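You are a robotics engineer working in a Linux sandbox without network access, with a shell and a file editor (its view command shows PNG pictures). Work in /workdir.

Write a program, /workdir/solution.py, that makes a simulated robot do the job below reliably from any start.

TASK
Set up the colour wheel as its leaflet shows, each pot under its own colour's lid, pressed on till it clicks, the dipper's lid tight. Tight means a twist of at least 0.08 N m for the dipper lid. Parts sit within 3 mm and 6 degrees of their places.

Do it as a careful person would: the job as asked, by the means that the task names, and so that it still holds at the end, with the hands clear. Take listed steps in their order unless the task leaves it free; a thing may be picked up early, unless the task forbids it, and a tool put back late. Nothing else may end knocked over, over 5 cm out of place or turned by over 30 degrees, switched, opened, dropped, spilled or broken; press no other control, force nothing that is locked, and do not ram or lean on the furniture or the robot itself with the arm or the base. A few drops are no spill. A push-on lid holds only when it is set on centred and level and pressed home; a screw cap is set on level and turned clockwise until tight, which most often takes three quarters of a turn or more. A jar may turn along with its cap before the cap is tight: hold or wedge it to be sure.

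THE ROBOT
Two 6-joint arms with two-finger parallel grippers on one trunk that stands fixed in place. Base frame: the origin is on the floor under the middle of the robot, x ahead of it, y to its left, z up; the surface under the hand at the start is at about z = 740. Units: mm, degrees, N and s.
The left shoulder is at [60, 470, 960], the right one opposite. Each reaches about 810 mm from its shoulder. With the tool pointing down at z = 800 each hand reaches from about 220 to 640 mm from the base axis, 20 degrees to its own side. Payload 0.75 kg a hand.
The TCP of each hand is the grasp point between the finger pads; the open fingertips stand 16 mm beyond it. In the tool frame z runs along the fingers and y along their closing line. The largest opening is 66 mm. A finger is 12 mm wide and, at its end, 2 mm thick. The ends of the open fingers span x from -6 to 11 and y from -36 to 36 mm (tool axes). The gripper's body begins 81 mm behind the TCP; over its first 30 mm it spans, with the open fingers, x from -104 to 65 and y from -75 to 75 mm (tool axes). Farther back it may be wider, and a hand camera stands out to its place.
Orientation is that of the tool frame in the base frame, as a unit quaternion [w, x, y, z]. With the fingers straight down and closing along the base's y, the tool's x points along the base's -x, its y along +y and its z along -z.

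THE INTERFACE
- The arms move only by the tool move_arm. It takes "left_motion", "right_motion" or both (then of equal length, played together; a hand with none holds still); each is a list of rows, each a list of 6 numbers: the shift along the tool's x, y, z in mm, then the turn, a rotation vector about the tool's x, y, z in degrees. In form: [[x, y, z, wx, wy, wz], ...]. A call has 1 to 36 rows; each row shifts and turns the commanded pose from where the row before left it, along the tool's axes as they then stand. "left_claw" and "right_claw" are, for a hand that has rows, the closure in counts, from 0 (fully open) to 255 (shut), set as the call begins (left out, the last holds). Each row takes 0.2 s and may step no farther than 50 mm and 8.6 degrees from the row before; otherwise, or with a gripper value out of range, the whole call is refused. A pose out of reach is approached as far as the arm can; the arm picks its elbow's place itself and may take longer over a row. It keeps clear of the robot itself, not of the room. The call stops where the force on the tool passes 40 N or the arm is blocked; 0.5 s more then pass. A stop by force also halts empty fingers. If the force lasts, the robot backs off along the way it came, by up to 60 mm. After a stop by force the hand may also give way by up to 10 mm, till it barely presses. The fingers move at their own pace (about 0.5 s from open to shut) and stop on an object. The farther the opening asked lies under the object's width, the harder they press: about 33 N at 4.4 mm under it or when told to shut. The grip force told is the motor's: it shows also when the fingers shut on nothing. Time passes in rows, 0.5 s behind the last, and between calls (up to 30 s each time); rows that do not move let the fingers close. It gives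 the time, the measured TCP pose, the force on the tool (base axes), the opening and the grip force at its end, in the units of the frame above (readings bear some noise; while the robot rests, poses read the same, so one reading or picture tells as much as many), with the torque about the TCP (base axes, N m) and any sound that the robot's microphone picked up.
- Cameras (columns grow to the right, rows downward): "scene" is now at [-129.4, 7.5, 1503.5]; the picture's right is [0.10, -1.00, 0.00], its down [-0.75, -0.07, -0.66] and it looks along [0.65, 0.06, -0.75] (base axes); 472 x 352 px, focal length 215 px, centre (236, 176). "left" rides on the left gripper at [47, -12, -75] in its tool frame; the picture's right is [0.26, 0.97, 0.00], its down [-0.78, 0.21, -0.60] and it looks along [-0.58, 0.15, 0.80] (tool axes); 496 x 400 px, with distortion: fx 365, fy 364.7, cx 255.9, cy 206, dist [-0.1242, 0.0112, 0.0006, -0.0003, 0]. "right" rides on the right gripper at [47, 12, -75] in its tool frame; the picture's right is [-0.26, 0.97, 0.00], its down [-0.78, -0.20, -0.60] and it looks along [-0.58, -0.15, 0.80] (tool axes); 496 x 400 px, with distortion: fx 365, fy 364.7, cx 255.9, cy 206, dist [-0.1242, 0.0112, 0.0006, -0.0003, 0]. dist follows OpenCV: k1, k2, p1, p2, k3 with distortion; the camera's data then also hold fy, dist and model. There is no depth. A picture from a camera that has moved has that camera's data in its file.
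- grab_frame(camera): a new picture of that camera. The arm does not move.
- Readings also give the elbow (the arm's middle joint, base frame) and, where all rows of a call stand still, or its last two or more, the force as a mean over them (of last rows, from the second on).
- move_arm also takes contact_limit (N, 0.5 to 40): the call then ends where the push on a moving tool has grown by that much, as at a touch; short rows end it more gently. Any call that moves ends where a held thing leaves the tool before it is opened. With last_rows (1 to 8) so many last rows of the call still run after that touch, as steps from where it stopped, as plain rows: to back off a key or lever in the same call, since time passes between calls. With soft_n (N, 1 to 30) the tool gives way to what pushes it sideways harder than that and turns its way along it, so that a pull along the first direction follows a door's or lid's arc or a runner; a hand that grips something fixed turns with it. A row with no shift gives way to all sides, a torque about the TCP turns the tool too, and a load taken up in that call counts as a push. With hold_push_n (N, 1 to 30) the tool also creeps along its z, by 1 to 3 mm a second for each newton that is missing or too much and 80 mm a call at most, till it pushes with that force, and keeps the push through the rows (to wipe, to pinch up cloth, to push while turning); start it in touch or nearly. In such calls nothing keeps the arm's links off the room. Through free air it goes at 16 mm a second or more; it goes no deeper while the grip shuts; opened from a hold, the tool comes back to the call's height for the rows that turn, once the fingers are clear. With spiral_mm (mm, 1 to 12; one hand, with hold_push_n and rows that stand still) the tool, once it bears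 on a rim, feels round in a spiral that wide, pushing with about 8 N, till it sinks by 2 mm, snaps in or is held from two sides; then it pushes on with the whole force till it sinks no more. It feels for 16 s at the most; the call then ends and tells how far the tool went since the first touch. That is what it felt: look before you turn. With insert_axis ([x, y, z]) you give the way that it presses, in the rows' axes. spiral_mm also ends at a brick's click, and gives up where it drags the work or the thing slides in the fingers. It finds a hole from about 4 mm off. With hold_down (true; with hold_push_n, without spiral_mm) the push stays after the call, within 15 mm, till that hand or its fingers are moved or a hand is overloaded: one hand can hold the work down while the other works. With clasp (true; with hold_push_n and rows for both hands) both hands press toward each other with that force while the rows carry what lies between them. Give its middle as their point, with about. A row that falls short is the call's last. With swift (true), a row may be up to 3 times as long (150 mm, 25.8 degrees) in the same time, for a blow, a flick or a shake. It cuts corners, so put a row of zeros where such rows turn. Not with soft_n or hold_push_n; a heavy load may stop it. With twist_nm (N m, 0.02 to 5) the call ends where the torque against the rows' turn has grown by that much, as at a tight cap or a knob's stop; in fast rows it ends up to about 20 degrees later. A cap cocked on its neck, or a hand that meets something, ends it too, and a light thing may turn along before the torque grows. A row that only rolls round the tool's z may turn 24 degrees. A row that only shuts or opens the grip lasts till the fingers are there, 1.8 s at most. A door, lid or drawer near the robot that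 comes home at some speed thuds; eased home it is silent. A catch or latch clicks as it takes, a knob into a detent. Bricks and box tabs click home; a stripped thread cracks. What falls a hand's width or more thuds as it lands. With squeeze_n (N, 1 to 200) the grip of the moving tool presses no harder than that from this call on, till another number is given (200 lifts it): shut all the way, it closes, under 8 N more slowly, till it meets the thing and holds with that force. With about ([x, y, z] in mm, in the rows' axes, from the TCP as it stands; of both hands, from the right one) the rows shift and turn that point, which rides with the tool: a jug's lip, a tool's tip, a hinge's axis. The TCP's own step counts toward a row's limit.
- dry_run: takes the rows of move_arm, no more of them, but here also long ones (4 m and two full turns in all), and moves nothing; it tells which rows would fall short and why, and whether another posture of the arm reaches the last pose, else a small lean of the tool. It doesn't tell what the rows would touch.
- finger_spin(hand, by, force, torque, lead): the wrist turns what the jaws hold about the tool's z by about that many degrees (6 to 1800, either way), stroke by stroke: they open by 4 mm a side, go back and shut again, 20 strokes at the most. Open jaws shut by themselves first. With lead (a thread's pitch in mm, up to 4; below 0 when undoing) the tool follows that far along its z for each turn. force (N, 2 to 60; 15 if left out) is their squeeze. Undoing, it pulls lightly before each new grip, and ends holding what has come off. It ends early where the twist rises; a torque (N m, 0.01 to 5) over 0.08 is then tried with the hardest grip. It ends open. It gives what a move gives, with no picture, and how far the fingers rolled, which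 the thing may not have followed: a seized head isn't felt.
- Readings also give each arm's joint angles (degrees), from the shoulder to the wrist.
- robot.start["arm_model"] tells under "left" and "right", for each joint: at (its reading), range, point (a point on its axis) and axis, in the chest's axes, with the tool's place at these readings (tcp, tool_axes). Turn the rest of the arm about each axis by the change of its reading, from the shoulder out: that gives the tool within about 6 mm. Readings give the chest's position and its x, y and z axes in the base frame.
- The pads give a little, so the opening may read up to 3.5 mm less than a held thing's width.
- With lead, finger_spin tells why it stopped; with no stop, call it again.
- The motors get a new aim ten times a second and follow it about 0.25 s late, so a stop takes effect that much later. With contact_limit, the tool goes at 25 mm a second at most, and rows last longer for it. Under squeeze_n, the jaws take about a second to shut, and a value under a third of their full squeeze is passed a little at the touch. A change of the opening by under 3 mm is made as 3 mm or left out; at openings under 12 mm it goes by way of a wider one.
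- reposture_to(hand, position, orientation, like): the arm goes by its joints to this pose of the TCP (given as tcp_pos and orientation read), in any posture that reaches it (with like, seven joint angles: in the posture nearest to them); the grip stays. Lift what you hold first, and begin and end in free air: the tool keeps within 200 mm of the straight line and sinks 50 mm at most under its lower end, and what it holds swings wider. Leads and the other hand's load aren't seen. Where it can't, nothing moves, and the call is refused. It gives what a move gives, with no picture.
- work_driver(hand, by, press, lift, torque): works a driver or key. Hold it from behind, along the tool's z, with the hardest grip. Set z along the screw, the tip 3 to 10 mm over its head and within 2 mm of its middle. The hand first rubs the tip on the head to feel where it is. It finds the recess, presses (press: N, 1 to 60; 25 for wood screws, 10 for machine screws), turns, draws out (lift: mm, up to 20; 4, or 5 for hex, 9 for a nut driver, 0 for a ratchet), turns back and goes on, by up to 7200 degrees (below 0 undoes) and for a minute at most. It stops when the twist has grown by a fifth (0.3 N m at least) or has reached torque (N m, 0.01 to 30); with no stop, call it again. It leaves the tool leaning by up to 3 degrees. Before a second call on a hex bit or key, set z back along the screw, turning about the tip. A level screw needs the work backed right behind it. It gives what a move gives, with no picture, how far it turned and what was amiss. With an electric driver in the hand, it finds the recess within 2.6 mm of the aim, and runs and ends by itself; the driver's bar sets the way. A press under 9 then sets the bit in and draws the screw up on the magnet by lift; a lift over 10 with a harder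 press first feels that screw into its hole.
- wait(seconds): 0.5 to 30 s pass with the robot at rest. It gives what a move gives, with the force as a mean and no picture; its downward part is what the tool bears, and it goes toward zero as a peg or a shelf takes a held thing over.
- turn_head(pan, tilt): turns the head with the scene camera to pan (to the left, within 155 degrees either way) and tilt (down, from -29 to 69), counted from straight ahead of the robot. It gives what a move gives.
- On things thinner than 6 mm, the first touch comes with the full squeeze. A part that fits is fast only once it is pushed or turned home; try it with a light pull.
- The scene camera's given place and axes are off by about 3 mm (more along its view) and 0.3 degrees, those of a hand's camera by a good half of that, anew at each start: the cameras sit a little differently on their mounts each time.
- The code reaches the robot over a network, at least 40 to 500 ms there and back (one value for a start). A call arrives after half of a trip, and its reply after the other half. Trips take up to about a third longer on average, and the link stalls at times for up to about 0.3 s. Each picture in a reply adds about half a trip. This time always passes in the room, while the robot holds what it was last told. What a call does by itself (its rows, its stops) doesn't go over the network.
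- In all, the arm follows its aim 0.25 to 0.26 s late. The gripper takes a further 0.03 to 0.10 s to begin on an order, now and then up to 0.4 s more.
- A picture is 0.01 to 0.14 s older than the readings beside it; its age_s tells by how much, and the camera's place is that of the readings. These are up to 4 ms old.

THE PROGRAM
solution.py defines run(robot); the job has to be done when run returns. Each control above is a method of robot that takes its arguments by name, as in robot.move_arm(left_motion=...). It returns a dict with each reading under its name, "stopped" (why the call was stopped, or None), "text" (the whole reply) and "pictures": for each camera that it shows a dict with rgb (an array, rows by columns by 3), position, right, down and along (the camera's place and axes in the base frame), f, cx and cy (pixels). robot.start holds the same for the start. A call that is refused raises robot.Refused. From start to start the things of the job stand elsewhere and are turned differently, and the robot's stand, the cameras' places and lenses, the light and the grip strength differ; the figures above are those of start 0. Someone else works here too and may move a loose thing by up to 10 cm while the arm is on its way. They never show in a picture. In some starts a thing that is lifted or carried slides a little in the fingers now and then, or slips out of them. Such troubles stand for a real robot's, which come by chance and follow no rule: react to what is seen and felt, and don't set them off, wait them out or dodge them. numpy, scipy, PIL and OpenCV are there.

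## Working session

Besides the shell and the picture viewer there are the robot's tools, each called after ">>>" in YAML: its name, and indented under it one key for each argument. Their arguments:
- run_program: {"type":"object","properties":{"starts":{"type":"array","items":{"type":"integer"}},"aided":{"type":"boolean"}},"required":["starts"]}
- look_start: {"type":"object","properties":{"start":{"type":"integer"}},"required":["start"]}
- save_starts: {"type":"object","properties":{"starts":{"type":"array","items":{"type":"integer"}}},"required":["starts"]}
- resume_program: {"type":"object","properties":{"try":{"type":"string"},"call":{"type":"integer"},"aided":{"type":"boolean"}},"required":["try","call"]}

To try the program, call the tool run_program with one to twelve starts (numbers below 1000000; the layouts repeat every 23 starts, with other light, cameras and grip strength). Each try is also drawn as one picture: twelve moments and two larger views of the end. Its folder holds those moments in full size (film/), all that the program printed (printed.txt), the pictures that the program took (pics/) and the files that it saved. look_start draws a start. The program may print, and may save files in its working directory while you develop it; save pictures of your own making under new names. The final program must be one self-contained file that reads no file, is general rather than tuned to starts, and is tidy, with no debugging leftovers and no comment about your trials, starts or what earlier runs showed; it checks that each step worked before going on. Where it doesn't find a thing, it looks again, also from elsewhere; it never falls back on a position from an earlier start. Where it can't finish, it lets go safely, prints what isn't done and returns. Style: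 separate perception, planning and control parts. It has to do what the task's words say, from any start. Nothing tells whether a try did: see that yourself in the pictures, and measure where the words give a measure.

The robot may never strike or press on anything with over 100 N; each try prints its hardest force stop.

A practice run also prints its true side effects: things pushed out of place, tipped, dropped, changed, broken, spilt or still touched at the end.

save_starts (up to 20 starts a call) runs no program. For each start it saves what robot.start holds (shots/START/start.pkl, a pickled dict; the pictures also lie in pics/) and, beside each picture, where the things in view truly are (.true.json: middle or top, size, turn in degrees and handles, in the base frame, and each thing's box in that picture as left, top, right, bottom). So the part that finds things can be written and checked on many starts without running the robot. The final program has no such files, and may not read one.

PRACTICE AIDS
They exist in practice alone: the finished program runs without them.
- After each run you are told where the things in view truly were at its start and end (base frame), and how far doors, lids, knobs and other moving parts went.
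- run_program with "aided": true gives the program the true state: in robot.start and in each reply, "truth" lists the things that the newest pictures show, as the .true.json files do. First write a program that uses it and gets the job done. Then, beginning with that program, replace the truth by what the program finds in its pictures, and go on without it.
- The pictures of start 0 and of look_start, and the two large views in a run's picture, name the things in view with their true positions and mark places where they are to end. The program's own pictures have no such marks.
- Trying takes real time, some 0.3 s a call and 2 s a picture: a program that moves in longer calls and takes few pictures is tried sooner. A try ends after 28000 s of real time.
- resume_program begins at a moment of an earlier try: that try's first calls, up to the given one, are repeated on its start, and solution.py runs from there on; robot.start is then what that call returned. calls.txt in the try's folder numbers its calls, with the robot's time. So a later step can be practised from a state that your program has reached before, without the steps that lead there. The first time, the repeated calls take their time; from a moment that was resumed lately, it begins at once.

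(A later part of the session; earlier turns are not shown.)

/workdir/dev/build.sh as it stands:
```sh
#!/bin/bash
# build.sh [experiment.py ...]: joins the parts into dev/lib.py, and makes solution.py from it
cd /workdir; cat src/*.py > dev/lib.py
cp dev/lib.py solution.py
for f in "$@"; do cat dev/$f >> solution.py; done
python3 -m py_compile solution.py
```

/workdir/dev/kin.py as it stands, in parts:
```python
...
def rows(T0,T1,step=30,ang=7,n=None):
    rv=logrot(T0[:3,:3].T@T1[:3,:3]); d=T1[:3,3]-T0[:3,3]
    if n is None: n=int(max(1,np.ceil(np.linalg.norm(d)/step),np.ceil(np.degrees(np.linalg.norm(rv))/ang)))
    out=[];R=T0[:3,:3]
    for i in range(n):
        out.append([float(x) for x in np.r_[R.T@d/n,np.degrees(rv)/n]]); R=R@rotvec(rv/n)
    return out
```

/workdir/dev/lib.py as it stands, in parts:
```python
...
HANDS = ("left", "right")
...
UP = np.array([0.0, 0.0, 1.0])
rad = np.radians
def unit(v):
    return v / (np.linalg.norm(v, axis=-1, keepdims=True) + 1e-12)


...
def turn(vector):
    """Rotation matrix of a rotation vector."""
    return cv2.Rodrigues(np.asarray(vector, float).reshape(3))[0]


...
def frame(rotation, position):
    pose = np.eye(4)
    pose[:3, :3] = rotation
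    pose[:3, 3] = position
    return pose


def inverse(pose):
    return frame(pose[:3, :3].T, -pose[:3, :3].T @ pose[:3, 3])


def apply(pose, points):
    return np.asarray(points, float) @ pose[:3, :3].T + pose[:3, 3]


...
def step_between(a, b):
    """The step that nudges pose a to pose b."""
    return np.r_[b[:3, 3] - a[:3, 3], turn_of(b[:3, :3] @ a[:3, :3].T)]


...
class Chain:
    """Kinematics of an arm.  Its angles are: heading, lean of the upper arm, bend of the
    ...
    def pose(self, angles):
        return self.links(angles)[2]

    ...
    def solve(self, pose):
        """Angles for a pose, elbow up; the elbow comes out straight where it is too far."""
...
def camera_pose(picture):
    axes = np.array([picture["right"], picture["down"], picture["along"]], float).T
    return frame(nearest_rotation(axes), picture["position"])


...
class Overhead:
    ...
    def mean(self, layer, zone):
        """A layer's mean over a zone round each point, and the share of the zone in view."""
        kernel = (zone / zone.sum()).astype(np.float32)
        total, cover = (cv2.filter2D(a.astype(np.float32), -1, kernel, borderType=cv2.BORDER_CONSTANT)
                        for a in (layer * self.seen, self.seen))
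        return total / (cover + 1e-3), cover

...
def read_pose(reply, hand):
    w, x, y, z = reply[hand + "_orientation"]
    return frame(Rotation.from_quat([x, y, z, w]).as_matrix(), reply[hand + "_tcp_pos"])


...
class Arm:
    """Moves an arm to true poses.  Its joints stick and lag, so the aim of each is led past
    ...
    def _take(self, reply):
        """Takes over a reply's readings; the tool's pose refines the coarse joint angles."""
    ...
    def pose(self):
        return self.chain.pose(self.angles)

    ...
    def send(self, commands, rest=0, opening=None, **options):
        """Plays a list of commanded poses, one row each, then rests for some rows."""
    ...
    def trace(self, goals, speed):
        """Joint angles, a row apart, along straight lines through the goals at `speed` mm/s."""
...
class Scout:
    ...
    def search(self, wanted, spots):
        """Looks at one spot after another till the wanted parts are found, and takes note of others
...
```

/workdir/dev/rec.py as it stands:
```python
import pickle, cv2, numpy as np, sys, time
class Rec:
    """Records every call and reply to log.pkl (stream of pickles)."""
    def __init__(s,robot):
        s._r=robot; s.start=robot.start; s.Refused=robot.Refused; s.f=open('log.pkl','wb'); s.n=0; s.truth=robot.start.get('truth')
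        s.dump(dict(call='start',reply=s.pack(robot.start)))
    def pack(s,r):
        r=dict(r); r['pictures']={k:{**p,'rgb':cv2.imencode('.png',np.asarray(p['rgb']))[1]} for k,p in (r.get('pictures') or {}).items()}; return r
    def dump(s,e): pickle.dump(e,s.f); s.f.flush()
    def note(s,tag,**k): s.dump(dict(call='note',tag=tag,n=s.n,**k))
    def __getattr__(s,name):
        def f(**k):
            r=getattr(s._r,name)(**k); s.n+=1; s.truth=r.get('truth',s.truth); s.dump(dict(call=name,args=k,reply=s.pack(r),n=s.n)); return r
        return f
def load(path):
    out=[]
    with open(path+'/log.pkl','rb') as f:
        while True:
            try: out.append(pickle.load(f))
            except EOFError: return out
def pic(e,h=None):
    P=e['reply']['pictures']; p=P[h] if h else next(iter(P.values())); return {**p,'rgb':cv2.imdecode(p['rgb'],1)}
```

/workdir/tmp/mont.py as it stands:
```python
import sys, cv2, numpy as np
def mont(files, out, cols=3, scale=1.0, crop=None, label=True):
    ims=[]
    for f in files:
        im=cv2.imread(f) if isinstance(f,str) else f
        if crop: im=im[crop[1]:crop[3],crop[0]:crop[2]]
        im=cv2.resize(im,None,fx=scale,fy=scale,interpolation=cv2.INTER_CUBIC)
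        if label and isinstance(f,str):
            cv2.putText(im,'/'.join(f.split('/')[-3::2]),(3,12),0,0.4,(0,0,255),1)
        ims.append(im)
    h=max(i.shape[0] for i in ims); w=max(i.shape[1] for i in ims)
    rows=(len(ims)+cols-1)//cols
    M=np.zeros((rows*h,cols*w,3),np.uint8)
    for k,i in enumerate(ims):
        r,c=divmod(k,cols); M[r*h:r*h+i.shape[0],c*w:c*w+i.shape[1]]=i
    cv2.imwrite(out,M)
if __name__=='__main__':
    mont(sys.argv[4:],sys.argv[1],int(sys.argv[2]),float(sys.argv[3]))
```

View /workdir/tmp/h6.png

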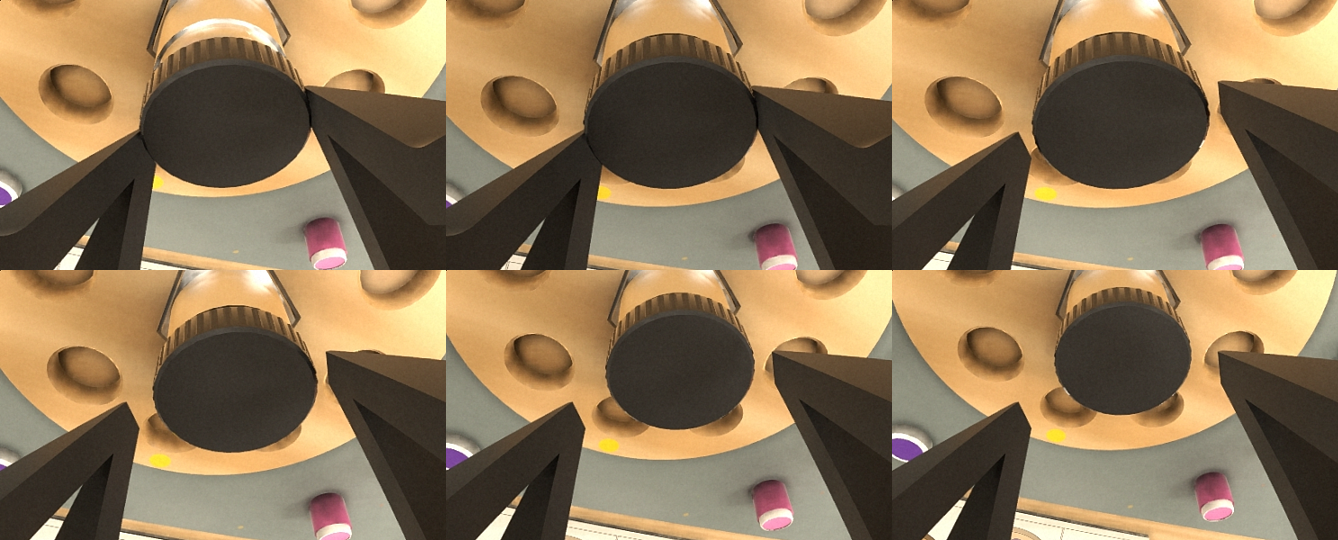

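```bash
cd /workdir && cat > tmp/sum.py <<'E'
import sys,re
def summ(run,parts=None):
    cur=None; out=[]
    for l in open('runs/%s/trace.txt'%run):
        n=l[:5].strip(); s=l[5:].strip()
        if s.startswith('> install'): out.append('\n%s %s:'%(n,s[10:]))
        elif s.startswith('plan'):
            m=re.search(r'Move\((\S+) (\S+) lean (\S+) goal (\S+)',s); out.append('P(%s,%s,%s%s)'%(m[1],m[2],m[3],'' if m[4].startswith('None') else ',via'))
        elif s.startswith('< lower'): out.append('low %s'%s.split('= ')[1])
        elif s.startswith('< wiggle'): out.append('WIG %s'%s.split('= ')[1])
        elif s.startswith('< settle') and 0: out.append(s.split('= ')[1])
        elif s.startswith('< stroke'): out.append('s'+s.split('= ')[1][0])
        elif s.startswith('!!'): out.append('!'+' '.join(s.split()[2:5])[:30].replace('None ','').split('[')[0])
        elif re.match(r'< (pick|inspect|check_seat|press|screw|seat|locate_foot|review)',s) and s.endswith('False'): out.append(s.split()[1].upper()+'-NO')
        elif re.match(r'[<>] (find_wheel|make_room|drag_wheel|turn_over|review)',s) and not (s[0]=='<' and 'find_wheel' not in s): out.append(s.split()[1].upper())
        elif s.startswith('SLIP') or s.startswith('note'): out.append(s)
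        elif 'Traceback' in l: out.append('CRASH')
    print(run,' '.join(out))
for r in sys.argv[1:]: summ(r)
E
python3 tmp/sum.py 017_start2 017_start6 017_start10; sed -n '/install green lid/,/install teal lid/p' runs/017_start6/trace.txt | cut -c1-200
```

```text
017_start2 FIND_WHEEL 
90 dipper: P(0.1,L,16) low 7.31 WIG 4.19 
117 dipper lid: P(2.8,R,35) low 4.85 WIG 1.94 sF sF sF sF sF !stopped in row sT 
189 pink pot: P(1.3,L,27) low 10.10 WIG 0.89 
212 red pot: P(1.5,L,22) low 0.01 
230 orange pot: P(2.0,L,27) low -1.02 
255 yellow pot: P(1.8,L,22) low 8.78 WIG 0.38 
280 green pot: P(0.6,L,16) low 1.66 
305 teal pot: P(0.0,L,8) low 8.00 WIG 0.09 
329 blue pot: P(0.0,L,0) low 6.40 
352 purple pot: P(0.0,L,0) low -0.41 
371 green lid: P(4.0,R,8,via) low 0.16 P(0.0,L,16) low 7.46 WIG 3.18 !snap  
430 teal lid: P(4.0,R,8,via) low -0.32 P(0.0,L,8) low 2.99 !snap  
488 blue lid: P(1.9,L,27) low 5.80 WIG 3.13 !snap  
529 purple lid: P(2.1,R,31) low 2.95 !snap  
553 pink lid: P(0.0,L,16) low 5.16 WIG 2.40 !snap  
594 red lid: P(0.6,R,22) low 2.21 !snap  
621 orange lid: P(3.9,R,31) low 1.58 !snap  
648 yellow lid: P(5.4,R,8,via) low 0.79 P(1.4,L,22) low 2.64 !snap 
017_start6 FIND_WHEEL 
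80 dipper: P(4.0,L,8,via) low 0.12 P(0.0,R,8) low 0.67 
133 dipper lid: P(0.0,R,8) low 1.72 sF sF sF sF sF !stopped in row sT 
198 pink pot: P(4.3,R,35) low 0.82 
215 red pot: P(1.1,R,22) low 1.36 
239 orange pot: P(0.9,R,22) low 0.25 
257 yellow pot: P(4.0,L,8,via) low 0.83 P(0.0,R,16) low 7.99 WIG 0.47 
310 green pot: P(4.3,R,35) low 5.21 WIG -0.35 
339 teal pot: P(4.9,L,35) low 3.38 
357 blue pot: P(4.0,L,31) low 9.95 WIG 0.65 
387 purple pot: P(0.1,R,16) low -1.54 
408 green lid: P(1.8,R,22) low 2.41 !snap  
437 teal lid: P(0.2,R,16) low 2.48 !snap  
463 blue lid: P(0.0,R,0) low 2.82 !snap  
489 purple lid: P(0.3,R,16) low 3.30 !snap  
521 pink lid: P(0.0,R,8) low 6.34 WIG 3.86 low 5.14 WIG 4.08 low 4.94 WIG 4.72 low 5.63 WIG 5.16 SEAT-NO low 3.26 P(0.0,R,16) low 3.15 !snap  
646 red lid: P(0.0,R,8) low 2.27 !snap  
673 orange lid: P(0.1,R,8) low 1.89 !snap  
704 yellow lid: P(1.4,R,16) low 5.74 WIG 3.52 !snap 
017_start10 FIND_WHEEL 
80 dipper: P(5.4,L,27,via) low -0.15 P(0.0,R,8) low -1.56 
137 dipper lid: P(0.0,R,16) low 1.99 sF sF sF sF sF sF !stopped in row sT 
212 pink pot: P(7.8,L,35,via) low 0.23 P(0.0,R,8) low 8.95 WIG 0.38 
255 red pot: P(4.0,L,8,via) low 1.65 P(0.0,R,8) low 0.87 
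299 orange pot: P(4.3,L,16,via) low -0.29 P(0.0,R,16) low 8.86 WIG 6.86 low 7.76 WIG -0.77 
362 yellow pot: P(4.5,L,8,via) low 0.80 P(0.5,R,22) low 7.47 WIG 1.40 
415 green pot: P(5.1,L,8,via) low 2.82 P(1.1,R,22) low -0.05 
458 teal pot: P(1.1,R,16) low 10.41 WIG 0.86 
485 blue pot: P(1.8,L,22) low -0.89 
510 purple pot: P(1.7,R,27) low 8.79 WIG 1.75 
535 green lid: P(1.6,R,22) low 2.88 !snap  
563 teal lid: P(0.8,R,16) low 3.25 !snap  
597 blue lid: P(0.0,R,8) low 2.73 !snap  
626 purple lid: P(0.0,R,8) low 1.60 !snap  
658 pink lid: P(0.0,R,0) low 3.96 WIG 2.71 !snap  
699 red lid: P(1.2,R,22) low 4.07 WIG 2.86 !snap  
740 orange lid: P(1.3,R,8) low 4.67 WIG 2.39 !snap  
777 yellow lid: P(1.6,R,22) low 2.70 !snap 
 408  > install green lid
 408   > carry green lid
 410    < recognise green lid [ 376.7 -334.   756.9]<23.9@-176 = [ 376.9 -334.9  756.6]<23.8@-177
 410    < locate green lid = None
 410    plan green lid [ 376.9 -334.9  756.6]<23.8@-177 Move(1.8 R lean 22 goal None)
 414    < recognise green lid [ 376.9 -334.9  756.6]<23.8@-177 = [ 375.6 -335.7  756.3]<22.5@-180 ([379.0, -335.0, 751.0], 22, 160.0)
 417    < settle R [ 373.2 -335.7  766.8]<179.5@21 [ 3.2  0.  16.5] = [-0.3 -0.3 -0.5]
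 418    < pick R green lid [-1.8 -0.  10.6]<158.0@0 = True
 418    > seat R
 421     < recognise green lid [557.1 -91.6 834.6]<1.3@48 [3.  3.  3.  0.1 0.1 0. ] = [557.2 -91.6 833.6]<1.1@66 ([560.0, -91.0, 828.0], 1, 23.0)
 421     < hover R [557.1 -92.3 804.7]<157.5@40 = 
 421     wheel True [-0.3 -1.   0.1] 0.0
 421     < recognise green pot [558.3 -91.8 790.8]<0.1@115 [3.  3.  0.5 0.  0.  0. ] = [557.7 -91.4 790.9]<0.1@-151 ([559.0, -91.0, 774.0], 0, 154.0)
 421     < check_seat R = True
 426     < settle R [556.1 -92.7 814.7]<157.8@41 [ 6.2 -0.1 20.8] = [0.4 0.1 0.1]
 427     < lower R [556.1 -92.7 805.8]<157.8@41 8.90 = 2.41
 429     < let_go R lid = None
 429    < seat = True
 429   < carry = R
 430   wheel True [ 0.5  0.4 -0.1] 0.0
 430   < recognise green lid [558.2 -90.9 795.2]<0.0@-107 [3.  3.  3.  0.1 0.1 0. ] = [558.2 -91.3 797. ]<0.4@-145 ([560.0, -91.0, 791.0], 0, 27.0)
 430   < inspect R green lid = True
 430   > press R green lid
 433    < settle R [560.2 -89.7 816.9]<158.0@39 [ 8.2  0.  16.5] = [ 0.4  0.4 -0.1]
 436    !! right None snap [562.3 -87.  812.1] [1.2, 0.7, 16.5] [-0.05, 0.11, 0.02] 0.0
 437   < press = True
 437  < install = None
 437  > install teal lid
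```

```bash
cd /workdir && cat > tmp/low.py <<'E'
from v import *
import re
class R0:
    def __init__(s,start): s.start=start
def arms_of(L):
    st=dict(L[0]['reply']); st['pictures']={k:pic(L[0],k) for k in st['pictures']}
    arms={h:Arm(R0(st),h) for h in HANDS}
    S=[e for e in L if e['call']=='note' and e['tag']=='state'][0]['state']
    for a in S['arms']:
        c=a['chain']; arms[a['hand']].chain=Chain(c['shoulder'],c['lengths'],c['zeros']); arms[a['hand']].mount=a['mount']
    return arms
if __name__=='__main__':
  for run in sys.argv[1:]:
    L=load('runs/'+run); arms=arms_of(L); byn={e['n']:e for e in L if e['call']=='move_arm'}
    prev=None
    for l in open('runs/%s/trace.txt'%run):
        s=l[5:].strip()
        if s.startswith('> install'): name=s[10:]
        if s.startswith('< settle'): prev=s
        if s.startswith('< lower'):
            n=int(l[:5]); a=arms['left' if s.split()[2]=='L' else 'right']
            f=lambda t: np.array([float(x) for x in t.split()])
            g=re.findall(r'\[([^\]]*)\]',prev); point=f(g[1]); res=f(g[2])
            a._take(byn[n-1]['reply']); p0=apply(a.pose,point); q0=a.angles; a._take(byn[n]['reply']); p1=apply(a.pose,point)
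            err=p1-(p0+res); rdir=unit((p0-a.chain.shoulder)*[1,1,0]); tdir=np.cross(UP,rdir)
            print(run[4:],n,name.ljust(11),a.hand[0],'res %.1f'%np.hypot(*res[:2]),'end r %5.1f t %5.1f'%(err@rdir,err@tdir),'|%.1f|'%np.hypot(*err[:2]),'short',s.split('= ')[1],'dq',np.degrees(a.angles-q0).round(2))
E
python3 tmp/low.py 017_start2 017_start10
```

```text
start2 112 dipper      l res 0.4 end r   0.5 t   0.5 |0.7| short 7.31 dq [ 0.13  0.3   0.49 -0.31 -1.1   0.02]
start2 137 dipper lid  r res 0.5 end r   2.0 t  -0.8 |2.1| short 4.85 dq [-0.24  0.49 -0.59  0.96 -0.18  0.16]
start2 204 pink pot    l res 0.5 end r   2.9 t   1.2 |3.2| short 10.10 dq [-0.03  0.55 -0.11  0.79 -1.1  -1.12]
start2 227 red pot     l res 0.3 end r   0.0 t   0.5 |0.5| short 0.01 dq [ 0.05  0.99  0.42 -0.08 -1.35  0.33]
start2 252 orange pot  l res 1.7 end r   0.0 t   0.1 |0.1| short -1.02 dq [-0.18  0.06  2.71  0.68 -3.05 -0.83]
start2 274 yellow pot  l res 0.4 end r   0.6 t   0.7 |0.9| short 8.78 dq [ 0.25  0.48 -0.34 -0.51 -0.07  0.17]
start2 302 green pot   l res 1.9 end r   0.8 t   0.1 |0.8| short 1.66 dq [-0.12  0.44  1.04 -0.26 -1.9   0.01]
start2 323 teal pot    l res 0.6 end r   1.2 t   0.4 |1.3| short 8.00 dq [ 0.19  0.68  0.01 -0.39 -1.    0.03]
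start2 349 blue pot    l res 0.2 end r  -0.3 t   0.1 |0.4| short 6.40 dq [ 0.16  0.42  0.43 -0.32 -0.92  0.39]
start2 368 purple pot  l res 0.7 end r  -0.7 t  -0.6 |0.9| short -0.41 dq [ 0.16  1.52 -0.01 -0.39 -1.11 -0.11]
start2 389 green lid   r res 0.7 end r  -0.3 t  -2.0 |2.0| short 0.16 dq [-0.48  0.97 -0.06  0.69 -0.68 -0.6 ]
start2 412 green lid   l res 0.4 end r   2.2 t   0.8 |2.3| short 7.46 dq [-0.06 -0.43  1.31  0.32 -1.99 -0.18]
start2 451 teal lid    r res 0.2 end r  -0.0 t  -0.7 |0.7| short -0.32 dq [-0.28  0.99 -0.19  0.62 -0.61 -0.38]
start2 473 teal lid    l res 0.6 end r   1.1 t  -0.2 |1.1| short 2.99 dq [-0.17  0.32  0.62  0.55 -1.39  0.35]
start2 510 blue lid    l res 0.5 end r   1.4 t  -0.1 |1.4| short 5.80 dq [-0.06  0.58 -0.23  0.62 -0.53 -0.3 ]
start2 544 purple lid  r res 0.4 end r   1.0 t   0.6 |1.2| short 2.95 dq [-0.18  0.6   0.25  1.21 -1.06 -0.61]
start2 574 pink lid    l res 0.4 end r   3.5 t   0.1 |3.5| short 5.16 dq [-0.23  0.54 -0.    0.8  -1.22 -0.1 ]
start2 608 red lid     r res 0.3 end r   1.3 t  -0.0 |1.3| short 2.21 dq [-0.13  0.48  0.12  0.21 -0.97  0.22]
start2 635 orange lid  r res 0.5 end r   1.2 t  -0.3 |1.2| short 1.58 dq [-0.03  0.75  0.39 -0.1  -1.69  0.38]
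start2 669 yellow lid  r res 0.9 end r   1.5 t   0.1 |1.5| short 0.79 dq [-0.17  0.7   0.28  0.55 -1.3   0.01]
start2 691 yellow lid  l res 1.6 end r   1.1 t   0.4 |1.1| short 2.64 dq [-0.16  0.33  0.68  0.91 -1.81  0.3 ]
start10 106 dipper      l res 0.0 end r  -0.4 t   1.5 |1.6| short -0.15 dq [ 0.44  1.05 -0.28 -1.44 -0.31  0.48]
start10 134 dipper      r res 0.4 end r  -1.1 t  -0.3 |1.2| short -1.56 dq [ 0.16  1.09  0.85 -0.49 -1.65  0.01]
start10 158 dipper lid  r res 0.9 end r   1.1 t  -0.7 |1.3| short 1.99 dq [-0.17  0.43  0.21  0.59 -0.85 -0.47]
start10 229 pink pot    l res 0.4 end r   0.1 t   0.7 |0.7| short 0.23 dq [ 0.01  0.94 -0.28 -0.49 -0.55  0.42]
start10 248 pink pot    r res 0.2 end r   1.8 t  -0.6 |1.9| short 8.95 dq [ 0.05  0.38  0.09 -0.22 -0.87 -0.04]
start10 274 red pot     l res 0.2 end r   1.2 t   0.5 |1.3| short 1.65 dq [ 0.25  0.53  0.01 -0.57 -0.83 -0.28]
start10 296 red pot     r res 0.6 end r   0.6 t   0.4 |0.7| short 0.87 dq [ 0.21  0.97  0.8  -0.52 -2.24 -0.2 ]
start10 319 orange pot  l res 0.3 end r  -1.7 t   1.2 |2.0| short -0.29 dq [ 0.2   0.94 -0.11 -0.21 -0.31  0.31]
start10 339 orange pot  r res 0.1 end r   1.2 t   0.1 |1.2| short 8.86 dq [ 0.23  0.63  0.01 -0.71 -0.72  0.28]
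start10 355 orange pot  r res 0.4 end r   0.3 t   0.5 |0.6| short 7.76 dq [ 0.09  0.42  0.28 -0.34 -0.73  0.41]
start10 384 yellow pot  l res 1.4 end r   2.2 t   0.8 |2.3| short 0.80 dq [ 0.47  0.5   0.47 -1.03 -2.03 -0.05]
start10 408 yellow pot  r res 1.7 end r   2.0 t  -0.2 |2.0| short 7.47 dq [ 0.17  0.77  0.32 -0.51 -1.13 -0.22]
start10 433 green pot   l res 0.6 end r   1.9 t   1.1 |2.2| short 2.82 dq [ 0.43  0.22  0.46 -0.74 -1.45 -0.  ]
start10 455 green pot   r res 0.1 end r   0.7 t  -0.5 |0.8| short -0.05 dq [-0.03  0.45  1.58 -0.16 -2.51  0.12]
start10 478 teal pot    r res 1.2 end r   3.0 t   0.0 |3.0| short 10.41 dq [-0.11 -0.03  1.1   0.45 -2.38 -0.69]
start10 507 blue pot    l res 1.4 end r   0.2 t   0.5 |0.5| short -0.89 dq [ 0.08  0.56  1.7   0.16 -3.08 -0.47]
start10 527 purple pot  r res 0.4 end r   1.0 t  -0.2 |1.1| short 8.79 dq [-0.14  0.66  0.02  0.99 -0.78 -1.22]
start10 550 green lid   r res 0.6 end r   0.5 t  -0.1 |0.5| short 2.88 dq [-0.14  0.99 -0.76  0.31  0.02 -0.39]
start10 582 teal lid    r res 0.6 end r   2.4 t   0.1 |2.4| short 3.25 dq [-0.43  0.49  0.53  1.55 -1.85 -0.78]
start10 617 blue lid    r res 0.6 end r   0.5 t   0.2 |0.5| short 2.73 dq [ 0.01  0.7  -0.12 -0.03 -0.63 -0.24]
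start10 647 purple lid  r res 0.8 end r  -0.1 t   0.2 |0.2| short 1.60 dq [ 0.13  0.74 -0.08 -0.09 -0.48  0.3 ]
start10 675 pink lid    r res 0.6 end r   2.7 t  -0.5 |2.8| short 3.96 dq [-0.12  0.08  0.64  0.02 -1.76 -0.1 ]
start10 717 red lid     r res 0.6 end r   2.3 t  -0.8 |2.4| short 4.07 dq [-0.15  0.76  0.04  0.23 -1.17 -0.38]
start10 759 orange lid  r res 0.4 end r   2.7 t  -0.1 |2.7| short 4.67 dq [-0.03  0.36 -0.01 -0.03 -0.9  -0.46]
start10 796 yellow lid  r res 0.7 end r   0.0 t   0.4 |0.4| short 2.70 dq [-0.36  0.37  0.6   1.37 -1.04 -0.75]
```

```bash
cd /workdir && cat > tmp/hy.py <<'E'
from low import *
def series(run):
    L=load('runs/'+run); arms=arms_of(L); out={h:[] for h in HANDS}
    cmd={h:arms[h].command for h in HANDS}
    for e in L:
        if e['call']!='move_arm': continue
        h='left' if 'left_motion' in e['args'] else 'right'; a=arms[h]; q0=a.angles; cs=[a.read_chain.solve(cmd[h])]
        for r in e['args'][h+'_motion']:
            cmd[h]=cmd[h]@frame(turn(rad(r[3:])),r[:3]); cs.append(a.read_chain.solve(cmd[h]))
        a._take(e['reply'])
        out[h].append(dict(n=e['n'],cs=np.degrees(cs),q0=np.degrees(q0),q=np.degrees(a.angles),stop=e['reply']['stopped'],z=a.pose[2,3],w=a.opening,args=e['args']))
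        if e['reply']['stopped']: cmd[h]=a.read_chain.pose(a.angles)
    return out
if __name__=='__main__':
  for run in sys.argv[1:]:
    S=series(run)
    for h in HANDS:
        s=S[h]; k=[i for i,e in enumerate(s) if e['stop']]; s=s[k[-1]+1:] if k else s
        print(run,h,len(s))
        for j in range(6):
            txt=''
            for name,sel in (('1row',lambda e:len(e['cs'])==2),('long',lambda e:len(e['cs'])>3 and np.abs(np.diff(e['cs'][-4:,j])).max()>0)):
                for sg in (1,-1):
                    d=[e['cs'][-1,j]-e['q'][j] for e in s if sel(e) and sg*(e['q'][j]-e['q0'][j])>0.06 and (len(e['cs'])==2 or (sg*np.diff(e['cs'][-4:,j])>0).all())]
                    txt+=' %s%+d n%3d %s'%(name,sg,len(d),np.percentile(d,[10,50,90]).round(2) if d else '')
            print('  j',j,txt)
E
python3 tmp/hy.py 017_start6 017_start10
```

```text
017_start6 left 114
  j 0  1row+1 n  6 [0.04 0.26 0.55] 1row-1 n  6 [-0.61 -0.51 -0.39] long+1 n 25 [-0.46  0.19  0.42] long-1 n 28 [-0.51 -0.36 -0.21]
  j 1  1row+1 n 12 [-0.97 -0.43  0.2 ] 1row-1 n  5 [-1.57 -1.02  0.03] long+1 n 40 [-0.51 -0.04  0.32] long-1 n 29 [-1.94 -1.24 -0.1 ]
  j 2  1row+1 n  7 [0.48 1.34 2.94] 1row-1 n 14 [0.3  0.9  1.95] long+1 n 26 [-0.11  0.72  1.56] long-1 n 31 [-0.5   0.25  1.1 ]
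  j 3  1row+1 n 12 [-0.55 -0.31  0.08] 1row-1 n  8 [-0.42 -0.17  0.42] long+1 n 22 [-0.38  0.24  0.76] long-1 n 22 [-0.64 -0.16  0.66]
  j 4  1row+1 n 18 [-1.32 -0.45  0.03] 1row-1 n 13 [-1.58 -0.43  0.07] long+1 n 34 [-0.84 -0.22  0.36] long-1 n 35 [-1.24 -0.31  0.4 ]
  j 5  1row+1 n  9 [-0.06  0.01  0.55] 1row-1 n  5 [-0.16  0.11  0.16] long+1 n 30 [-0.63  0.23  0.67] long-1 n 19 [-0.85 -0.27  0.05]
017_start6 right 405
  j 0  1row+1 n 29 [0.21 0.41 0.56] 1row-1 n 43 [-0.46 -0.36 -0.15] long+1 n 32 [0.26 0.36 0.49] long-1 n 50 [-0.37 -0.19  0.11]
  j 1  1row+1 n 57 [-0.13  0.39  0.82] 1row-1 n 36 [-1.28 -0.99  0.05] long+1 n112 [-0.06  0.41  1.06] long-1 n 65 [-1.78 -1.16 -0.42]
  j 2  1row+1 n 37 [0.19 0.93 1.6 ] 1row-1 n 51 [-0.08  0.59  1.29] long+1 n 84 [0.14 0.65 1.4 ] long-1 n 63 [-0.72  0.    0.77]
  j 3  1row+1 n 55 [-1.14 -0.41 -0.12] 1row-1 n 56 [-0.55 -0.23  0.41] long+1 n 50 [-1.09 -0.24  0.62] long-1 n 51 [-1.16 -0.43  0.16]
  j 4  1row+1 n 69 [-0.78 -0.15  0.27] 1row-1 n 68 [-0.76 -0.21  0.21] long+1 n 79 [-0.52  0.03  0.63] long-1 n 95 [-0.82 -0.27  0.09]
  j 5  1row+1 n 30 [0.21 0.46 0.93] 1row-1 n 30 [-0.03  0.24  1.7 ] long+1 n 50 [0.21 0.61 1.04] long-1 n 47 [-0.26  0.16  1.13]
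017_start10 left 170
  j 0  1row+1 n  9 [0.22 0.41 0.47] 1row-1 n 13 [-0.51 -0.36 -0.26] long+1 n 38 [-0.12  0.27  0.39] long-1 n 36 [-0.42 -0.3  -0.15]
  j 1  1row+1 n 13 [-1.89 -0.2   0.15] 1row-1 n  4 [-1.89 -1.24 -0.42] long+1 n 58 [-0.52  0.02  0.33] long-1 n 42 [-1.95 -1.42 -0.42]
  j 2  1row+1 n  3 [-0.27  0.39  0.63] 1row-1 n 21 [0.36 0.89 1.16] long+1 n 43 [0.03 0.8  1.42] long-1 n 46 [-0.72  0.06  1.1 ]
  j 3  1row+1 n 17 [-0.44 -0.28  0.02] 1row-1 n 13 [0.06 0.31 0.95] long+1 n 33 [-0.32  0.36  0.86] long-1 n 27 [-0.54 -0.26  0.47]
  j 4  1row+1 n 26 [-0.99 -0.58 -0.09] 1row-1 n 15 [-0.7  -0.35  0.08] long+1 n 50 [-0.61 -0.1   0.49] long-1 n 52 [-1.12 -0.4   0.34]
  j 5  1row+1 n  4 [-0.54 -0.32 -0.06] 1row-1 n  4 [-0.04  0.16  0.32] long+1 n 35 [-0.52  0.22  0.71] long-1 n 32 [-0.75 -0.4  -0.1 ]
017_start10 right 398
  j 0  1row+1 n 26 [0.28 0.52 0.68] 1row-1 n 37 [-0.45 -0.19  0.05] long+1 n 36 [0.36 0.5  0.68] long-1 n 45 [-0.31 -0.03  0.72]
  j 1  1row+1 n 58 [-0.69  0.34  0.87] 1row-1 n 33 [-1.88 -1.16  0.61] long+1 n109 [-0.53  0.43  1.43] long-1 n 57 [-2.23 -1.27 -0.62]
  j 2  1row+1 n 45 [0.66 1.44 2.29] 1row-1 n 60 [0.46 1.35 2.45] long+1 n 80 [0.84 1.39 2.49] long-1 n 59 [-0.59  0.39  2.16]
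  j 3  1row+1 n 46 [-1.61 -0.92 -0.55] 1row-1 n 50 [-1.33 -0.76 -0.47] long+1 n 46 [-1.45 -0.67 -0.18] long-1 n 51 [-1.56 -1.   -0.63]
  j 4  1row+1 n 79 [-1.94 -1.01 -0.43] 1row-1 n 76 [-1.63 -1.13 -0.65] long+1 n 77 [-1.53 -0.88  0.13] long-1 n 83 [-1.9  -1.08 -0.46]
  j 5  1row+1 n 44 [0.6  0.9  1.53] 1row-1 n 40 [0.5  0.82 1.59] long+1 n 44 [0.81 1.18 1.93] long-1 n 60 [0.32 0.65 1.44]
```

```bash
cd /workdir && cat > tmp/hy2.py <<'E'
from hy import *
S=series(sys.argv[1])[sys.argv[2]]
for e in S:
    if int(sys.argv[3])<=e['n']<=int(sys.argv[4]):
        print(e['n'],len(e['cs'])-1,'dc',(e['cs'][-1]-e['cs'][0]).round(2),'dq',(e['q']-e['q0']).round(2),'c-q',(e['cs'][-1]-e['q']).round(2),'z %.1f'%e['z'])
E
python3 tmp/hy2.py 017_start6 right 521 560; python3 tmp/hy2.py 017_start10 right 470 478
```

```text
521 8 dc [ 0.01 -9.42 -0.09  0.19  5.49 -0.48] dq [ 0.07 -6.5   1.14 -0.12  5.4   0.08] c-q [ 0.11 -0.7   0.14  0.1   0.59 -0.09] z 857.2
522 8 dc [-13.59   7.52 -31.31   0.15  61.69   1.8 ] dq [-13.19   6.46 -31.21   0.58  62.4    1.17] c-q [-0.29  0.36  0.03 -0.33 -0.11  0.53] z 961.8
524 7 dc [ -2.56 -12.17  40.99   0.16 -59.07  -8.28] dq [ -2.74 -10.73  40.13   0.63 -58.89  -8.35] c-q [-0.12 -1.08  0.89 -0.79 -0.28  0.61] z 843.7
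525 3 dc [ 0.8   3.83  0.9  -0.45 -2.98  0.64] dq [ 0.24  1.93  1.35 -0.53 -3.1   0.3 ] c-q [ 0.45  0.82  0.44 -0.71 -0.17  0.95] z 824.1
527 8 dc [-0.77  7.   -0.73  0.32 -6.84 -0.58] dq [-0.09  7.38 -0.3   0.52 -6.81 -0.53] c-q [-0.23  0.44  0.01 -0.91 -0.2   0.9 ] z 771.8
528 1 dc [-0.12 -1.57  0.2   0.17  0.77 -0.03] dq [-0.25 -0.24 -0.    0.28  0.53  0.01] c-q [-0.1  -0.9   0.22 -1.02  0.04  0.87] z 773.4
529 4 dc [0. 0. 0. 0. 0. 0.] dq [-0.01 -0.14 -0.    0.14  0.18 -0.17] c-q [-0.08 -0.76  0.22 -1.16 -0.14  1.03] z 774.4
530 6 dc [ 0.28 -8.94 -2.42 -0.04 11.05  0.4 ] dq [ 0.02 -9.03 -1.52 -0.55 10.4   0.36] c-q [ 0.18 -0.67 -0.68 -0.65  0.5   1.08] z 846.2
531 6 dc [ 10.34  11.65 -18.24   0.37   8.28  -0.58] dq [ 10.15  10.69 -18.95  -0.19   8.99   0.22] c-q [ 0.37  0.3   0.03 -0.1  -0.21  0.27] z 847.8
533 9 dc [ 0.36  1.67  5.01 -1.76 -5.83 11.89] dq [ 0.17  1.65  4.29 -1.48 -5.8  11.32] c-q [ 0.55  0.32  0.75 -0.38 -0.25  0.84] z 814.4
534 1 dc [ 0.1  -1.45 -0.55  0.03  0.8  -0.27] dq [ 0.04  0.01 -0.01 -0.04  0.61 -0.02] c-q [ 0.61 -1.15  0.21 -0.31 -0.06  0.59] z 814.1
535 1 dc [ 0.06 -0.04 -0.01 -0.03 -0.45 -0.01] dq [ 0.02 -0.14  0.02  0.14 -0.39  0.02] c-q [ 0.65 -1.05  0.18 -0.47 -0.12  0.56] z 815.3
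536 1 dc [-0.02  1.56 -0.01  0.11  0.43  0.01] dq [ 0.1   0.11 -0.02  0.11 -0.02 -0.03] c-q [ 0.52  0.4   0.2  -0.47  0.33  0.59] z 814.4
537 1 dc [-0.85 -1.56  0.01  0.06  0.06 -0.01] dq [-0.15  0.08 -0.07 -0.1   0.33  0.02] c-q [-0.18 -1.23  0.28 -0.31  0.07  0.56] z 814.0
538 1 dc [ 0.82 -0.02 -0.06 -0.07 -0.33  0.01] dq [ 0.17 -0.08 -0.01 -0.14 -0.02 -0.04] c-q [ 0.48 -1.17  0.24 -0.24 -0.24  0.62] z 814.7
539 3 dc [-0.8   2.31  1.01  0.24 -1.76  0.3 ] dq [-0.13  0.25  0.2   0.21 -1.72  0.24] c-q [-0.19  0.88  1.04 -0.21 -0.28  0.68] z 812.3
540 1 dc [ 0.35  0.31 -1.3  -0.12  0.68 -0.59] dq [ 0.    0.41 -0.48 -0.03  0.32 -0.04] c-q [ 0.15  0.79  0.22 -0.31  0.08  0.12] z 810.9
541 1 dc [ 0.6  -0.13  0.94 -0.02 -0.51  0.8 ] dq [ 0.21  0.07  0.01 -0.47 -0.16  0.5 ] c-q [ 0.54  0.59  1.16  0.13 -0.27  0.43] z 810.4
542 1 dc [ 0.03 -1.89  0.61  0.1  -0.28 -0.53] dq [-0.05 -0.23  0.42  0.19 -0.19 -0.18] c-q [ 0.61 -1.07  1.36  0.05 -0.36  0.09] z 810.4
543 1 dc [-0.95 -0.19  0.35  0.02 -0.17 -0.21] dq [-0.05 -0.36  0.67  0.09 -0.61 -0.21] c-q [-0.29 -0.9   1.04 -0.02  0.08  0.08] z 810.6
544 1 dc [-0.23  1.71 -0.27  0.05  0.52 -0.25] dq [-0.13 -0.03  0.03  0.4   0.13 -0.61] c-q [-0.38  0.84  0.74 -0.36  0.48  0.43] z 810.6
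545 1 dc [-0.02  0.31 -1.29 -0.3   0.28  0.54] dq [-0.07  0.21 -0.33  0.    0.35  0.02] c-q [-0.33  0.94 -0.22 -0.66  0.41  0.94] z 810.3
546 1 dc [ 0.95  0.19 -0.35 -0.02  0.17  0.21] dq [ 0.2   0.41 -0.75 -0.46  0.67  0.6 ] c-q [ 0.42  0.72  0.18 -0.23 -0.09  0.56] z 810.0
547 1 dc [-0.72 -1.08  1.31  0.28 -0.69 -0.53] dq [-0.05 -0.2   0.43  0.16 -0.67 -0.01] c-q [-0.26 -0.16  1.05 -0.1  -0.11  0.05] z 810.0
548 1 dc [-0.    0.77 -0.01  0.01  0.4  -0.01] dq [-0.03 -0.13  0.29  0.05 -0.3  -0.08] c-q [-0.24  0.74  0.75 -0.14  0.59  0.12] z 809.8
549 4 dc [ 0.39 -5.47 -2.37 -0.2   4.65  0.45] dq [-0.07 -3.73 -1.67 -0.3   5.61  0.04] c-q [ 0.23 -1.    0.05 -0.04 -0.37  0.53] z 847.9
550 3 dc [-0.55  3.28 -3.74  0.35  2.85 -0.72] dq [-0.09  1.7  -3.29  0.54  2.3  -0.47] c-q [-0.23  0.59 -0.41 -0.23  0.18  0.29] z 848.9
552 17 dc [ -1.27   1.48   6.02   5.35  -7.61 -34.79] dq [ -1.33   1.5    4.88   5.35  -7.09 -34.83] c-q [-0.17  0.56  0.73 -0.23 -0.34  0.33] z 815.0
553 1 dc [ 0.35  0.18 -0.51 -0.08  0.73  0.24] dq [-0.    0.07  0.04 -0.   -0.08 -0.  ] c-q [ 0.18  0.67  0.18 -0.3   0.46  0.58] z 814.3
554 1 dc [ 0.    0.05  0.03 -0.    0.07 -0.  ] dq [-0.    0.19 -0.03 -0.12  0.95 -0.04] c-q [ 0.19  0.53  0.24 -0.18 -0.42  0.61] z 812.3
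555 1 dc [ 0.46 -1.62  0.   -0.1  -0.53 -0.02] dq [ 0.07 -0.13  0.01  0.12 -0.66  0.01] c-q [ 0.58 -0.97  0.23 -0.41 -0.29  0.58] z 813.7
556 3 dc [-0.38  2.44  0.79  0.09 -1.46 -0.38] dq [ 0.17  0.41  0.27  0.07 -1.34 -0.21] c-q [ 0.03  1.07  0.74 -0.38 -0.42  0.41] z 809.4
557 1 dc [-0.41  0.31 -1.29 -0.15  0.68  0.58] dq [-0.03  0.52 -0.79 -0.08  0.71  0.11] c-q [-0.35  0.86  0.25 -0.45 -0.45  0.88] z 808.4
558 1 dc [ 0.97 -0.13  0.95  0.14 -0.54  0.22] dq [ 0.13  0.06 -0.09 -0.32 -0.19  0.69] c-q [ 0.49  0.67  1.29  0.01 -0.79  0.41] z 808.4
559 1 dc [-0.73 -1.88  0.63  0.14 -0.3  -0.57] dq [-0.04 -0.47  0.86  0.35 -0.91 -0.38] c-q [-0.21 -0.74  1.06 -0.2  -0.17  0.22] z 808.8
560 1 dc [-0.21  1.39  0.31 -0.11  0.27 -0.25] dq [-0.02  0.01 -0.08  0.05  0.38 -0.12] c-q [-0.39  0.64  1.45 -0.36 -0.29  0.09] z 808.9
471 6 dc [ 0.75  0.96  3.56 -0.22 -3.79 -0.16] dq [ 0.24  0.39  4.72 -0.57 -4.67 -0.12] c-q [ 0.44 -0.09  1.79 -0.23 -0.94  0.39] z 810.4
472 1 dc [-0.67 -0.68 -0.5  -0.38  0.67  0.42] dq [ 0.    0.07  0.08  0.07  0.71 -0.02] c-q [-0.23 -0.84  1.21 -0.67 -0.97  0.83] z 808.4
473 1 dc [-0.06 -0.86  0.09  0.02 -0.58 -0.01] dq [-0.15 -0.06 -0.56 -0.03  0.29  0.02] c-q [-0.14 -1.65  1.85 -0.61 -1.85  0.81] z 812.1
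474 1 dc [ 0.75  1.78 -0.46 -0.01  0.3   0.02] dq [ 0.11  0.27 -0.12 -0.14 -0.37  0.28] c-q [ 0.49 -0.14  1.51 -0.48 -1.18  0.55] z 810.2
475 1 dc [-0.32 -0.71 -0.03 -0.1   0.51  0.19] dq [ 0.    0.01 -0.24  0.04  0.93  0.01] c-q [ 0.17 -0.86  1.72 -0.61 -1.59  0.72] z 810.7
476 1 dc [-0.4   0.83 -0.19  0.02 -0.39  0.02] dq [-0.    0.08 -0.07 -0.05 -1.04  0.03] c-q [-0.22 -0.11  1.59 -0.54 -0.94  0.71] z 811.1
477 1 dc [ 0.38 -0.76 -0.01 -0.03  0.62  0.01] dq [-0.01  0.05 -0.31 -0.07  1.27  0.15] c-q [ 0.17 -0.92  1.89 -0.5  -1.59  0.57] z 811.3
478 4 dc [-0.52  1.33  2.07  0.64 -3.18 -0.89] dq [-0.11 -0.03  1.1   0.45 -2.38 -0.69] c-q [-0.24  0.44  2.87 -0.31 -2.4   0.37] z 807.2
```

```bash
cd /workdir && cat > tmp/hy3.py <<'E'
from low import *
for run in sys.argv[1:]:
    L=[e for e in load('runs/'+run) if e['call']!='note']; arms=arms_of(load('runs/'+run))
    print([k for k in L[5]['reply']][:30] if L[5]['call']=='grab_frame' else [k for k in [e for e in L if e['call']=='grab_frame'][2]['reply']])
    D=[]
    for p,e in zip(L,L[1:]):
        if p['call']=='move_arm' and e['call']=='grab_frame' and e['args']['camera']!='scene':
            h=e['args']['camera']; a=arms[h]
            if h+'_motion' not in p['args']: continue
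            a._take(p['reply']); q=a.angles; c=a.pose@a.mount
            pc=camera_pose(e['reply']['pictures'][h]); rc=read_pose(p['reply'],h)@inverse(read_pose(L[0]['reply'],h))@camera_pose(L[0]['reply']['pictures'][h])
            s=step_between(rc,pc); D.append(np.r_[np.linalg.norm(s[:3]),np.degrees(np.linalg.norm(s[3:])),e['reply'].get('t',0)-p['reply']['t']])
    print(run,np.percentile(D,[10,50,90,99,100],axis=0).T)
E
python3 tmp/hy3.py 017_start6 017_start10 017_start2
```

```text
['stopped', 'text', 'taken', 'truth', 'pictures']
017_start6 [[    0.33     0.79     1.23     1.75     2.  ]
 [    0.06     0.11     0.2      0.31     0.38]
 [-1040.82  -455.     -62.24   -19.13   -14.8 ]]
['stopped', 'text', 'taken', 'truth', 'pictures']
017_start10 [[    0.45     0.94     1.58     1.85     2.09]
 [    0.07     0.13     0.2      0.31     0.53]
 [-1102.24  -518.9    -63.62   -18.45   -14.1 ]]
['stopped', 'text', 'taken', 'truth', 'pictures']
017_start2 [[   0.34    0.72    1.07    1.53    1.82]
 [   0.06    0.11    0.19    0.41    0.47]
 [-923.2  -405.9   -57.2   -17.84  -14.1 ]]
```

```bash
cd /workdir && cat > tmp/hy3.py <<'E'
from low import *
for run in sys.argv[1:]:
    L=[e for e in load('runs/'+run) if e['call']!='note']; arms=arms_of(load('runs/'+run))
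    D=[]
    for p,e in zip(L,L[1:]):
        if p['call']=='move_arm' and e['call']=='grab_frame' and e['args']['camera']=='right':
            h=e['args']['camera']; a=arms[h]
            if h+'_motion' not in p['args']: continue
            m=inverse(read_pose(p['reply'],h))@camera_pose(e['reply']['pictures'][h]); m0=inverse(read_pose(L[0]['reply'],h))@camera_pose(L[0]['reply']['pictures'][h])
            s=step_between(m0,m); rows=np.array(p['args'][h+'_motion'])
            D.append(np.r_[s[:3],np.degrees(s[3:])])
            if len(D)%6==0: print(p['n'],D[-1],'last',rows[-1][:3].round(1),rows[-3:].sum(0)[:3].round(0),e['reply']['taken'],e['reply']['pictures'][h].get('age_s'))
    print(np.mean(D,0),np.std(D,0))
print(e['reply']['text'][:600]); print({k:v for k,v in [e for e in L if e['call']=='grab_frame'][-1]['reply']['pictures'].popitem()[1].items() if k!='rgb'})
E
python3 tmp/hy3.py 017_start6
```

```text
37 [-0.25 -0.85 -0.05  0.1   0.03 -0.07] last [ 1.9 -1.5 -2.9] [ 11. -11. -20.]  0.042
67 [-0.44 -0.65  0.31  0.05  0.11 -0.08] last [-3.6 -2.1  1.3] [-24. -21.  19.]  0.029
79 [-0.36 -0.11 -0.26  0.16  0.1   0.04] last [-5.   0.5 -0.2] [-33.   3.  -3.]  0.043
125 [-0.43 -0.82 -0.06  0.02  0.17 -0.02] last [ 0.1 -0.   1.7] [ 0. -2. 11.]  0.045
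174 [-0.24  0.06 -0.13  0.06  0.07 -0.02] last [-0.2 -0.1 -1.9] [ -1.   0. -13.]  0.044
223 [-0.35 -0.58  0.3   0.14 -0.02 -0.07] last [ 3.9 -0.7  7.7] [ 4. -1.  8.]  0.019
256 [-0.22 -1.    0.3   0.1   0.03  0.01] last [-0.2  0.  -1.9] [ -1.   0. -12.]  0.042
338 [-0.31 -0.51  0.9   0.06  0.07 -0.03] last [-0.3  0.  -1.9] [ -2.   0. -12.]  0.032
420 [-0.71 -0.55  0.3   0.05  0.    0.01] last [-1.7  0.6  0.7] [-11.   2.   5.]  0.037
464 [ 0.34 -1.1  -0.38  0.07  0.04  0.  ] last [ 6.5 -0.9 -0.2] [43. -4. -4.]  0.023
501 [-0.26 -0.69  0.13  0.    0.09 -0.04] last [ 1.9  4.1 -0.5] [13. 27. -4.]  0.032
567 [-0.57 -0.96 -0.11  0.14  0.1   0.03] last [-1.1 -0.  -0.2] [-4.  5. 11.]  0.018
647 [-0.13 -0.39 -0.24  0.16  0.1   0.01] last [-1.3 -4.3 -2.8] [ -8. -29. -18.]  0.03
685 [-0.39 -0.42 -0.16  0.1   0.05 -0.1 ] last [-3.5  2.2  0.4] [-23.  15.   3.]  0.037
[-0.22 -0.6   0.09  0.08  0.06 -0.01] [0.34 0.39 0.36 0.05 0.05 0.06]
t: 1215.2
left_tcp_pos: [290.1, 473.4, 946.7]
left_orientation: [-0.001, 0.015, 1.0, 0.023]
left_force: [-1.8, 1.2, -0.9]
left_moment: [-0.03, 0.02, -0.07]
left_gripper_width: 65.9
left_gripper_force: 0.1
left_joint angles: [1.4, -19.9, 0.0, 132.7, -2.8, 67.4, 0.7]
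left_elbow: [13.9, 471.0, 1262.1]
right_tcp_pos: [290.3, -472.7, 949.7]
right_orientation: [0.01, 0.044, 0.999, 0.007]
right_force: [3.3, 1.0, 0.6]
right_moment: [-0.02, -0.05, -0.04]
right_gripper_width: 65.9
right_gripper_force: 0.1
right_joint angles: [-1.3, -21.0, 0.0, 132.9, 0.8, 67.0, 3.5]
right_elbow: [8.0, -469.1, 1260.7]
ri
{'position': array([ 512.9, -164.2,  915.3]), 'right': array([-0.19,  0.98,  0.11]), 'down': array([0.64, 0.03, 0.77]), 'along': array([ 0.74,  0.22, -0.63]), 'f': 365.0, 'cx': 255.9, 'cy': 206.0, 'fy': 364.7, 'dist': array([-0.12,  0.01,  0.  , -0.  ,  0.  ]), 'model': 'radial', 'age_s': 0.018}
```

```bash
cd /workdir && cat > dev/x_r2.py <<'E'

import sys
np.set_printoptions(precision=2, suppress=True, linewidth=200)
def run(robot):
    import pickle
    sys.path.insert(0,'/workdir/dev')
    from rec import load, pic
    L=load('/workdir/runs/017_start10'); st=dict(L[0]['reply']); st['pictures']={k:pic(L[0],k) for k in st['pictures']}
    class R0: start=st; move_arm=staticmethod(robot.move_arm)
    a=Arm(R0,'right'); a.command=a.read_chain.pose(a.angles)
    for e in L:
        if e['call']=='move_arm' and 'right_motion' in e['args'] and e['n']<=469:
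            for r in e['args']['right_motion']: a.command=a.command@frame(turn(rad(r[3:])),r[:3])
            a._take(e['reply'])
            if e['reply']['stopped']: a.command=a.read_chain.pose(a.angles)
    out=open('id.txt','w')
    def step(j,d):
        c=a.read_chain.solve(a.command); c[j]+=rad(d); q=a.angles; a.send([a.read_chain.pose(c)]); q1=a.angles
        a._take(robot.wait(seconds=1.0))
        print('j',j,'%5.2f'%d,'dq',np.degrees(q1-q),'later',np.degrees(a.angles-q1),'c-q %.2f'%np.degrees(c-a.angles)[j],file=out)
    for j,seq in ((4,[.3,.3,.15,.15,-.15,-.15,-.15,-.15,-.6,.6]),(0,[.3,.3,.3,.1,.1,-.3,-.3,-.2,-.1,-.1,.8]),(1,[.5,.5,.3,.15,.15,.5,-.5,-.5,-.5,-.3,-.3,2.0,.6])):
        for d in seq: step(j,d)
E
dev/build.sh x_r2.py; sed -n '466,472p' runs/017_start10/calls.txt
```

```text
466 794.1 s move_arm
467 796.1 s move_arm
468 799.1 s move_arm
469 800.5 s move_arm
470 800.8 s grab_frame
471 803.0 s move_arm
472 804.1 s move_arm
```

>>> resume_program:
  try: "017_start10"
  call: 469

```text
start 10: the program ran to its end; ended at 898 s after 68 calls; force stops 0; side effects: wheel pot teal is still touched; picture: runs/019_start10/film.png
truly, at the start (base frame, mm): colour wheel disc middle [510.0, -90.0, 760.0], turned -90.0 degrees; yellow paint pot middle [487.0, 179.0, 769.0], turned -108.0 degrees; orange paint pot middle [565.0, 104.0, 769.0], turned -30.0 degrees; red paint pot middle [492.0, 282.0, 769.0], turned 132.0 degrees; pink paint pot middle [623.0, 69.0, 769.0], turned 74.0 degrees; purple paint pot middle [420.0, 96.0, 769.0], turned -167.0 degrees; blue paint pot middle [367.0, 213.0, 757.0], turned 99.0 degrees; teal paint pot middle [352.0, -202.0, 757.0], turned -14.0 degrees; green paint pot middle [428.0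, 271.0, 769.0], turned -38.0 degrees; water dipper middle [633.0, 136.0, 777.0], turned 100.0 degrees; yellow pot lid middle [423.0, -462.0, 757.0], turned -152.0 degrees; orange pot lid middle [289.0, -320.0, 745.0], turned -141.0 degrees; red pot lid middle [667.0, -201.0, 757.0], turned -30.0 degrees; pink pot lid middle [351.0, -305.0, 745.0], turned 5.0 degrees; purple pot lid middle [623.0, -314.0, 757.0], turned -159.0 degrees; blue pot lid middle [449.0, -288.0, 757.0], turned -19.0 degrees
truly, at the end (base frame, mm): colour wheel disc middle [510.0, -90.0, 760.0], turned -90.0 degrees; yellow paint pot middle [578.0, -90.0, 774.0], turned -180.0 degrees; orange paint pot middle [558.0, -137.0, 774.0], turned -121.0 degrees; red paint pot middle [511.0, -157.0, 774.0], turned 101.0 degrees; pink paint pot middle [462.0, -138.0, 774.0], turned 4.0 degrees; purple paint pot middle [420.0, 96.0, 769.0], turned -167.0 degrees; blue paint pot middle [367.0, 213.0, 757.0], turned 99.0 degrees; teal paint pot middle [504.0, -18.0, 787.0], turned -53.0 degrees; green paint pot middle [558.0, -41.0, 774.0], turned -109.0 degrees; water dipper middle [510.0, -89.0, 782.0], turned 31.0 degrees; yellow pot lid middle [423.0, -462.0, 757.0], turned -152.0 degrees; orange pot lid middle [289.0, -320.0, 745.0], turned -141.0 degrees; pink pot lid middle [351.0, -305.0, 745.0], turned 5.0 degrees; blue pot lid middle [449.0, -288.0, 757.0], turned -19.0 degrees; teal pot lid middle [501.0, -306.0, 757.0], turned -90.0 degrees; green pot lid middle [427.0, -232.0, 757.0], turned -169.0 degrees
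```

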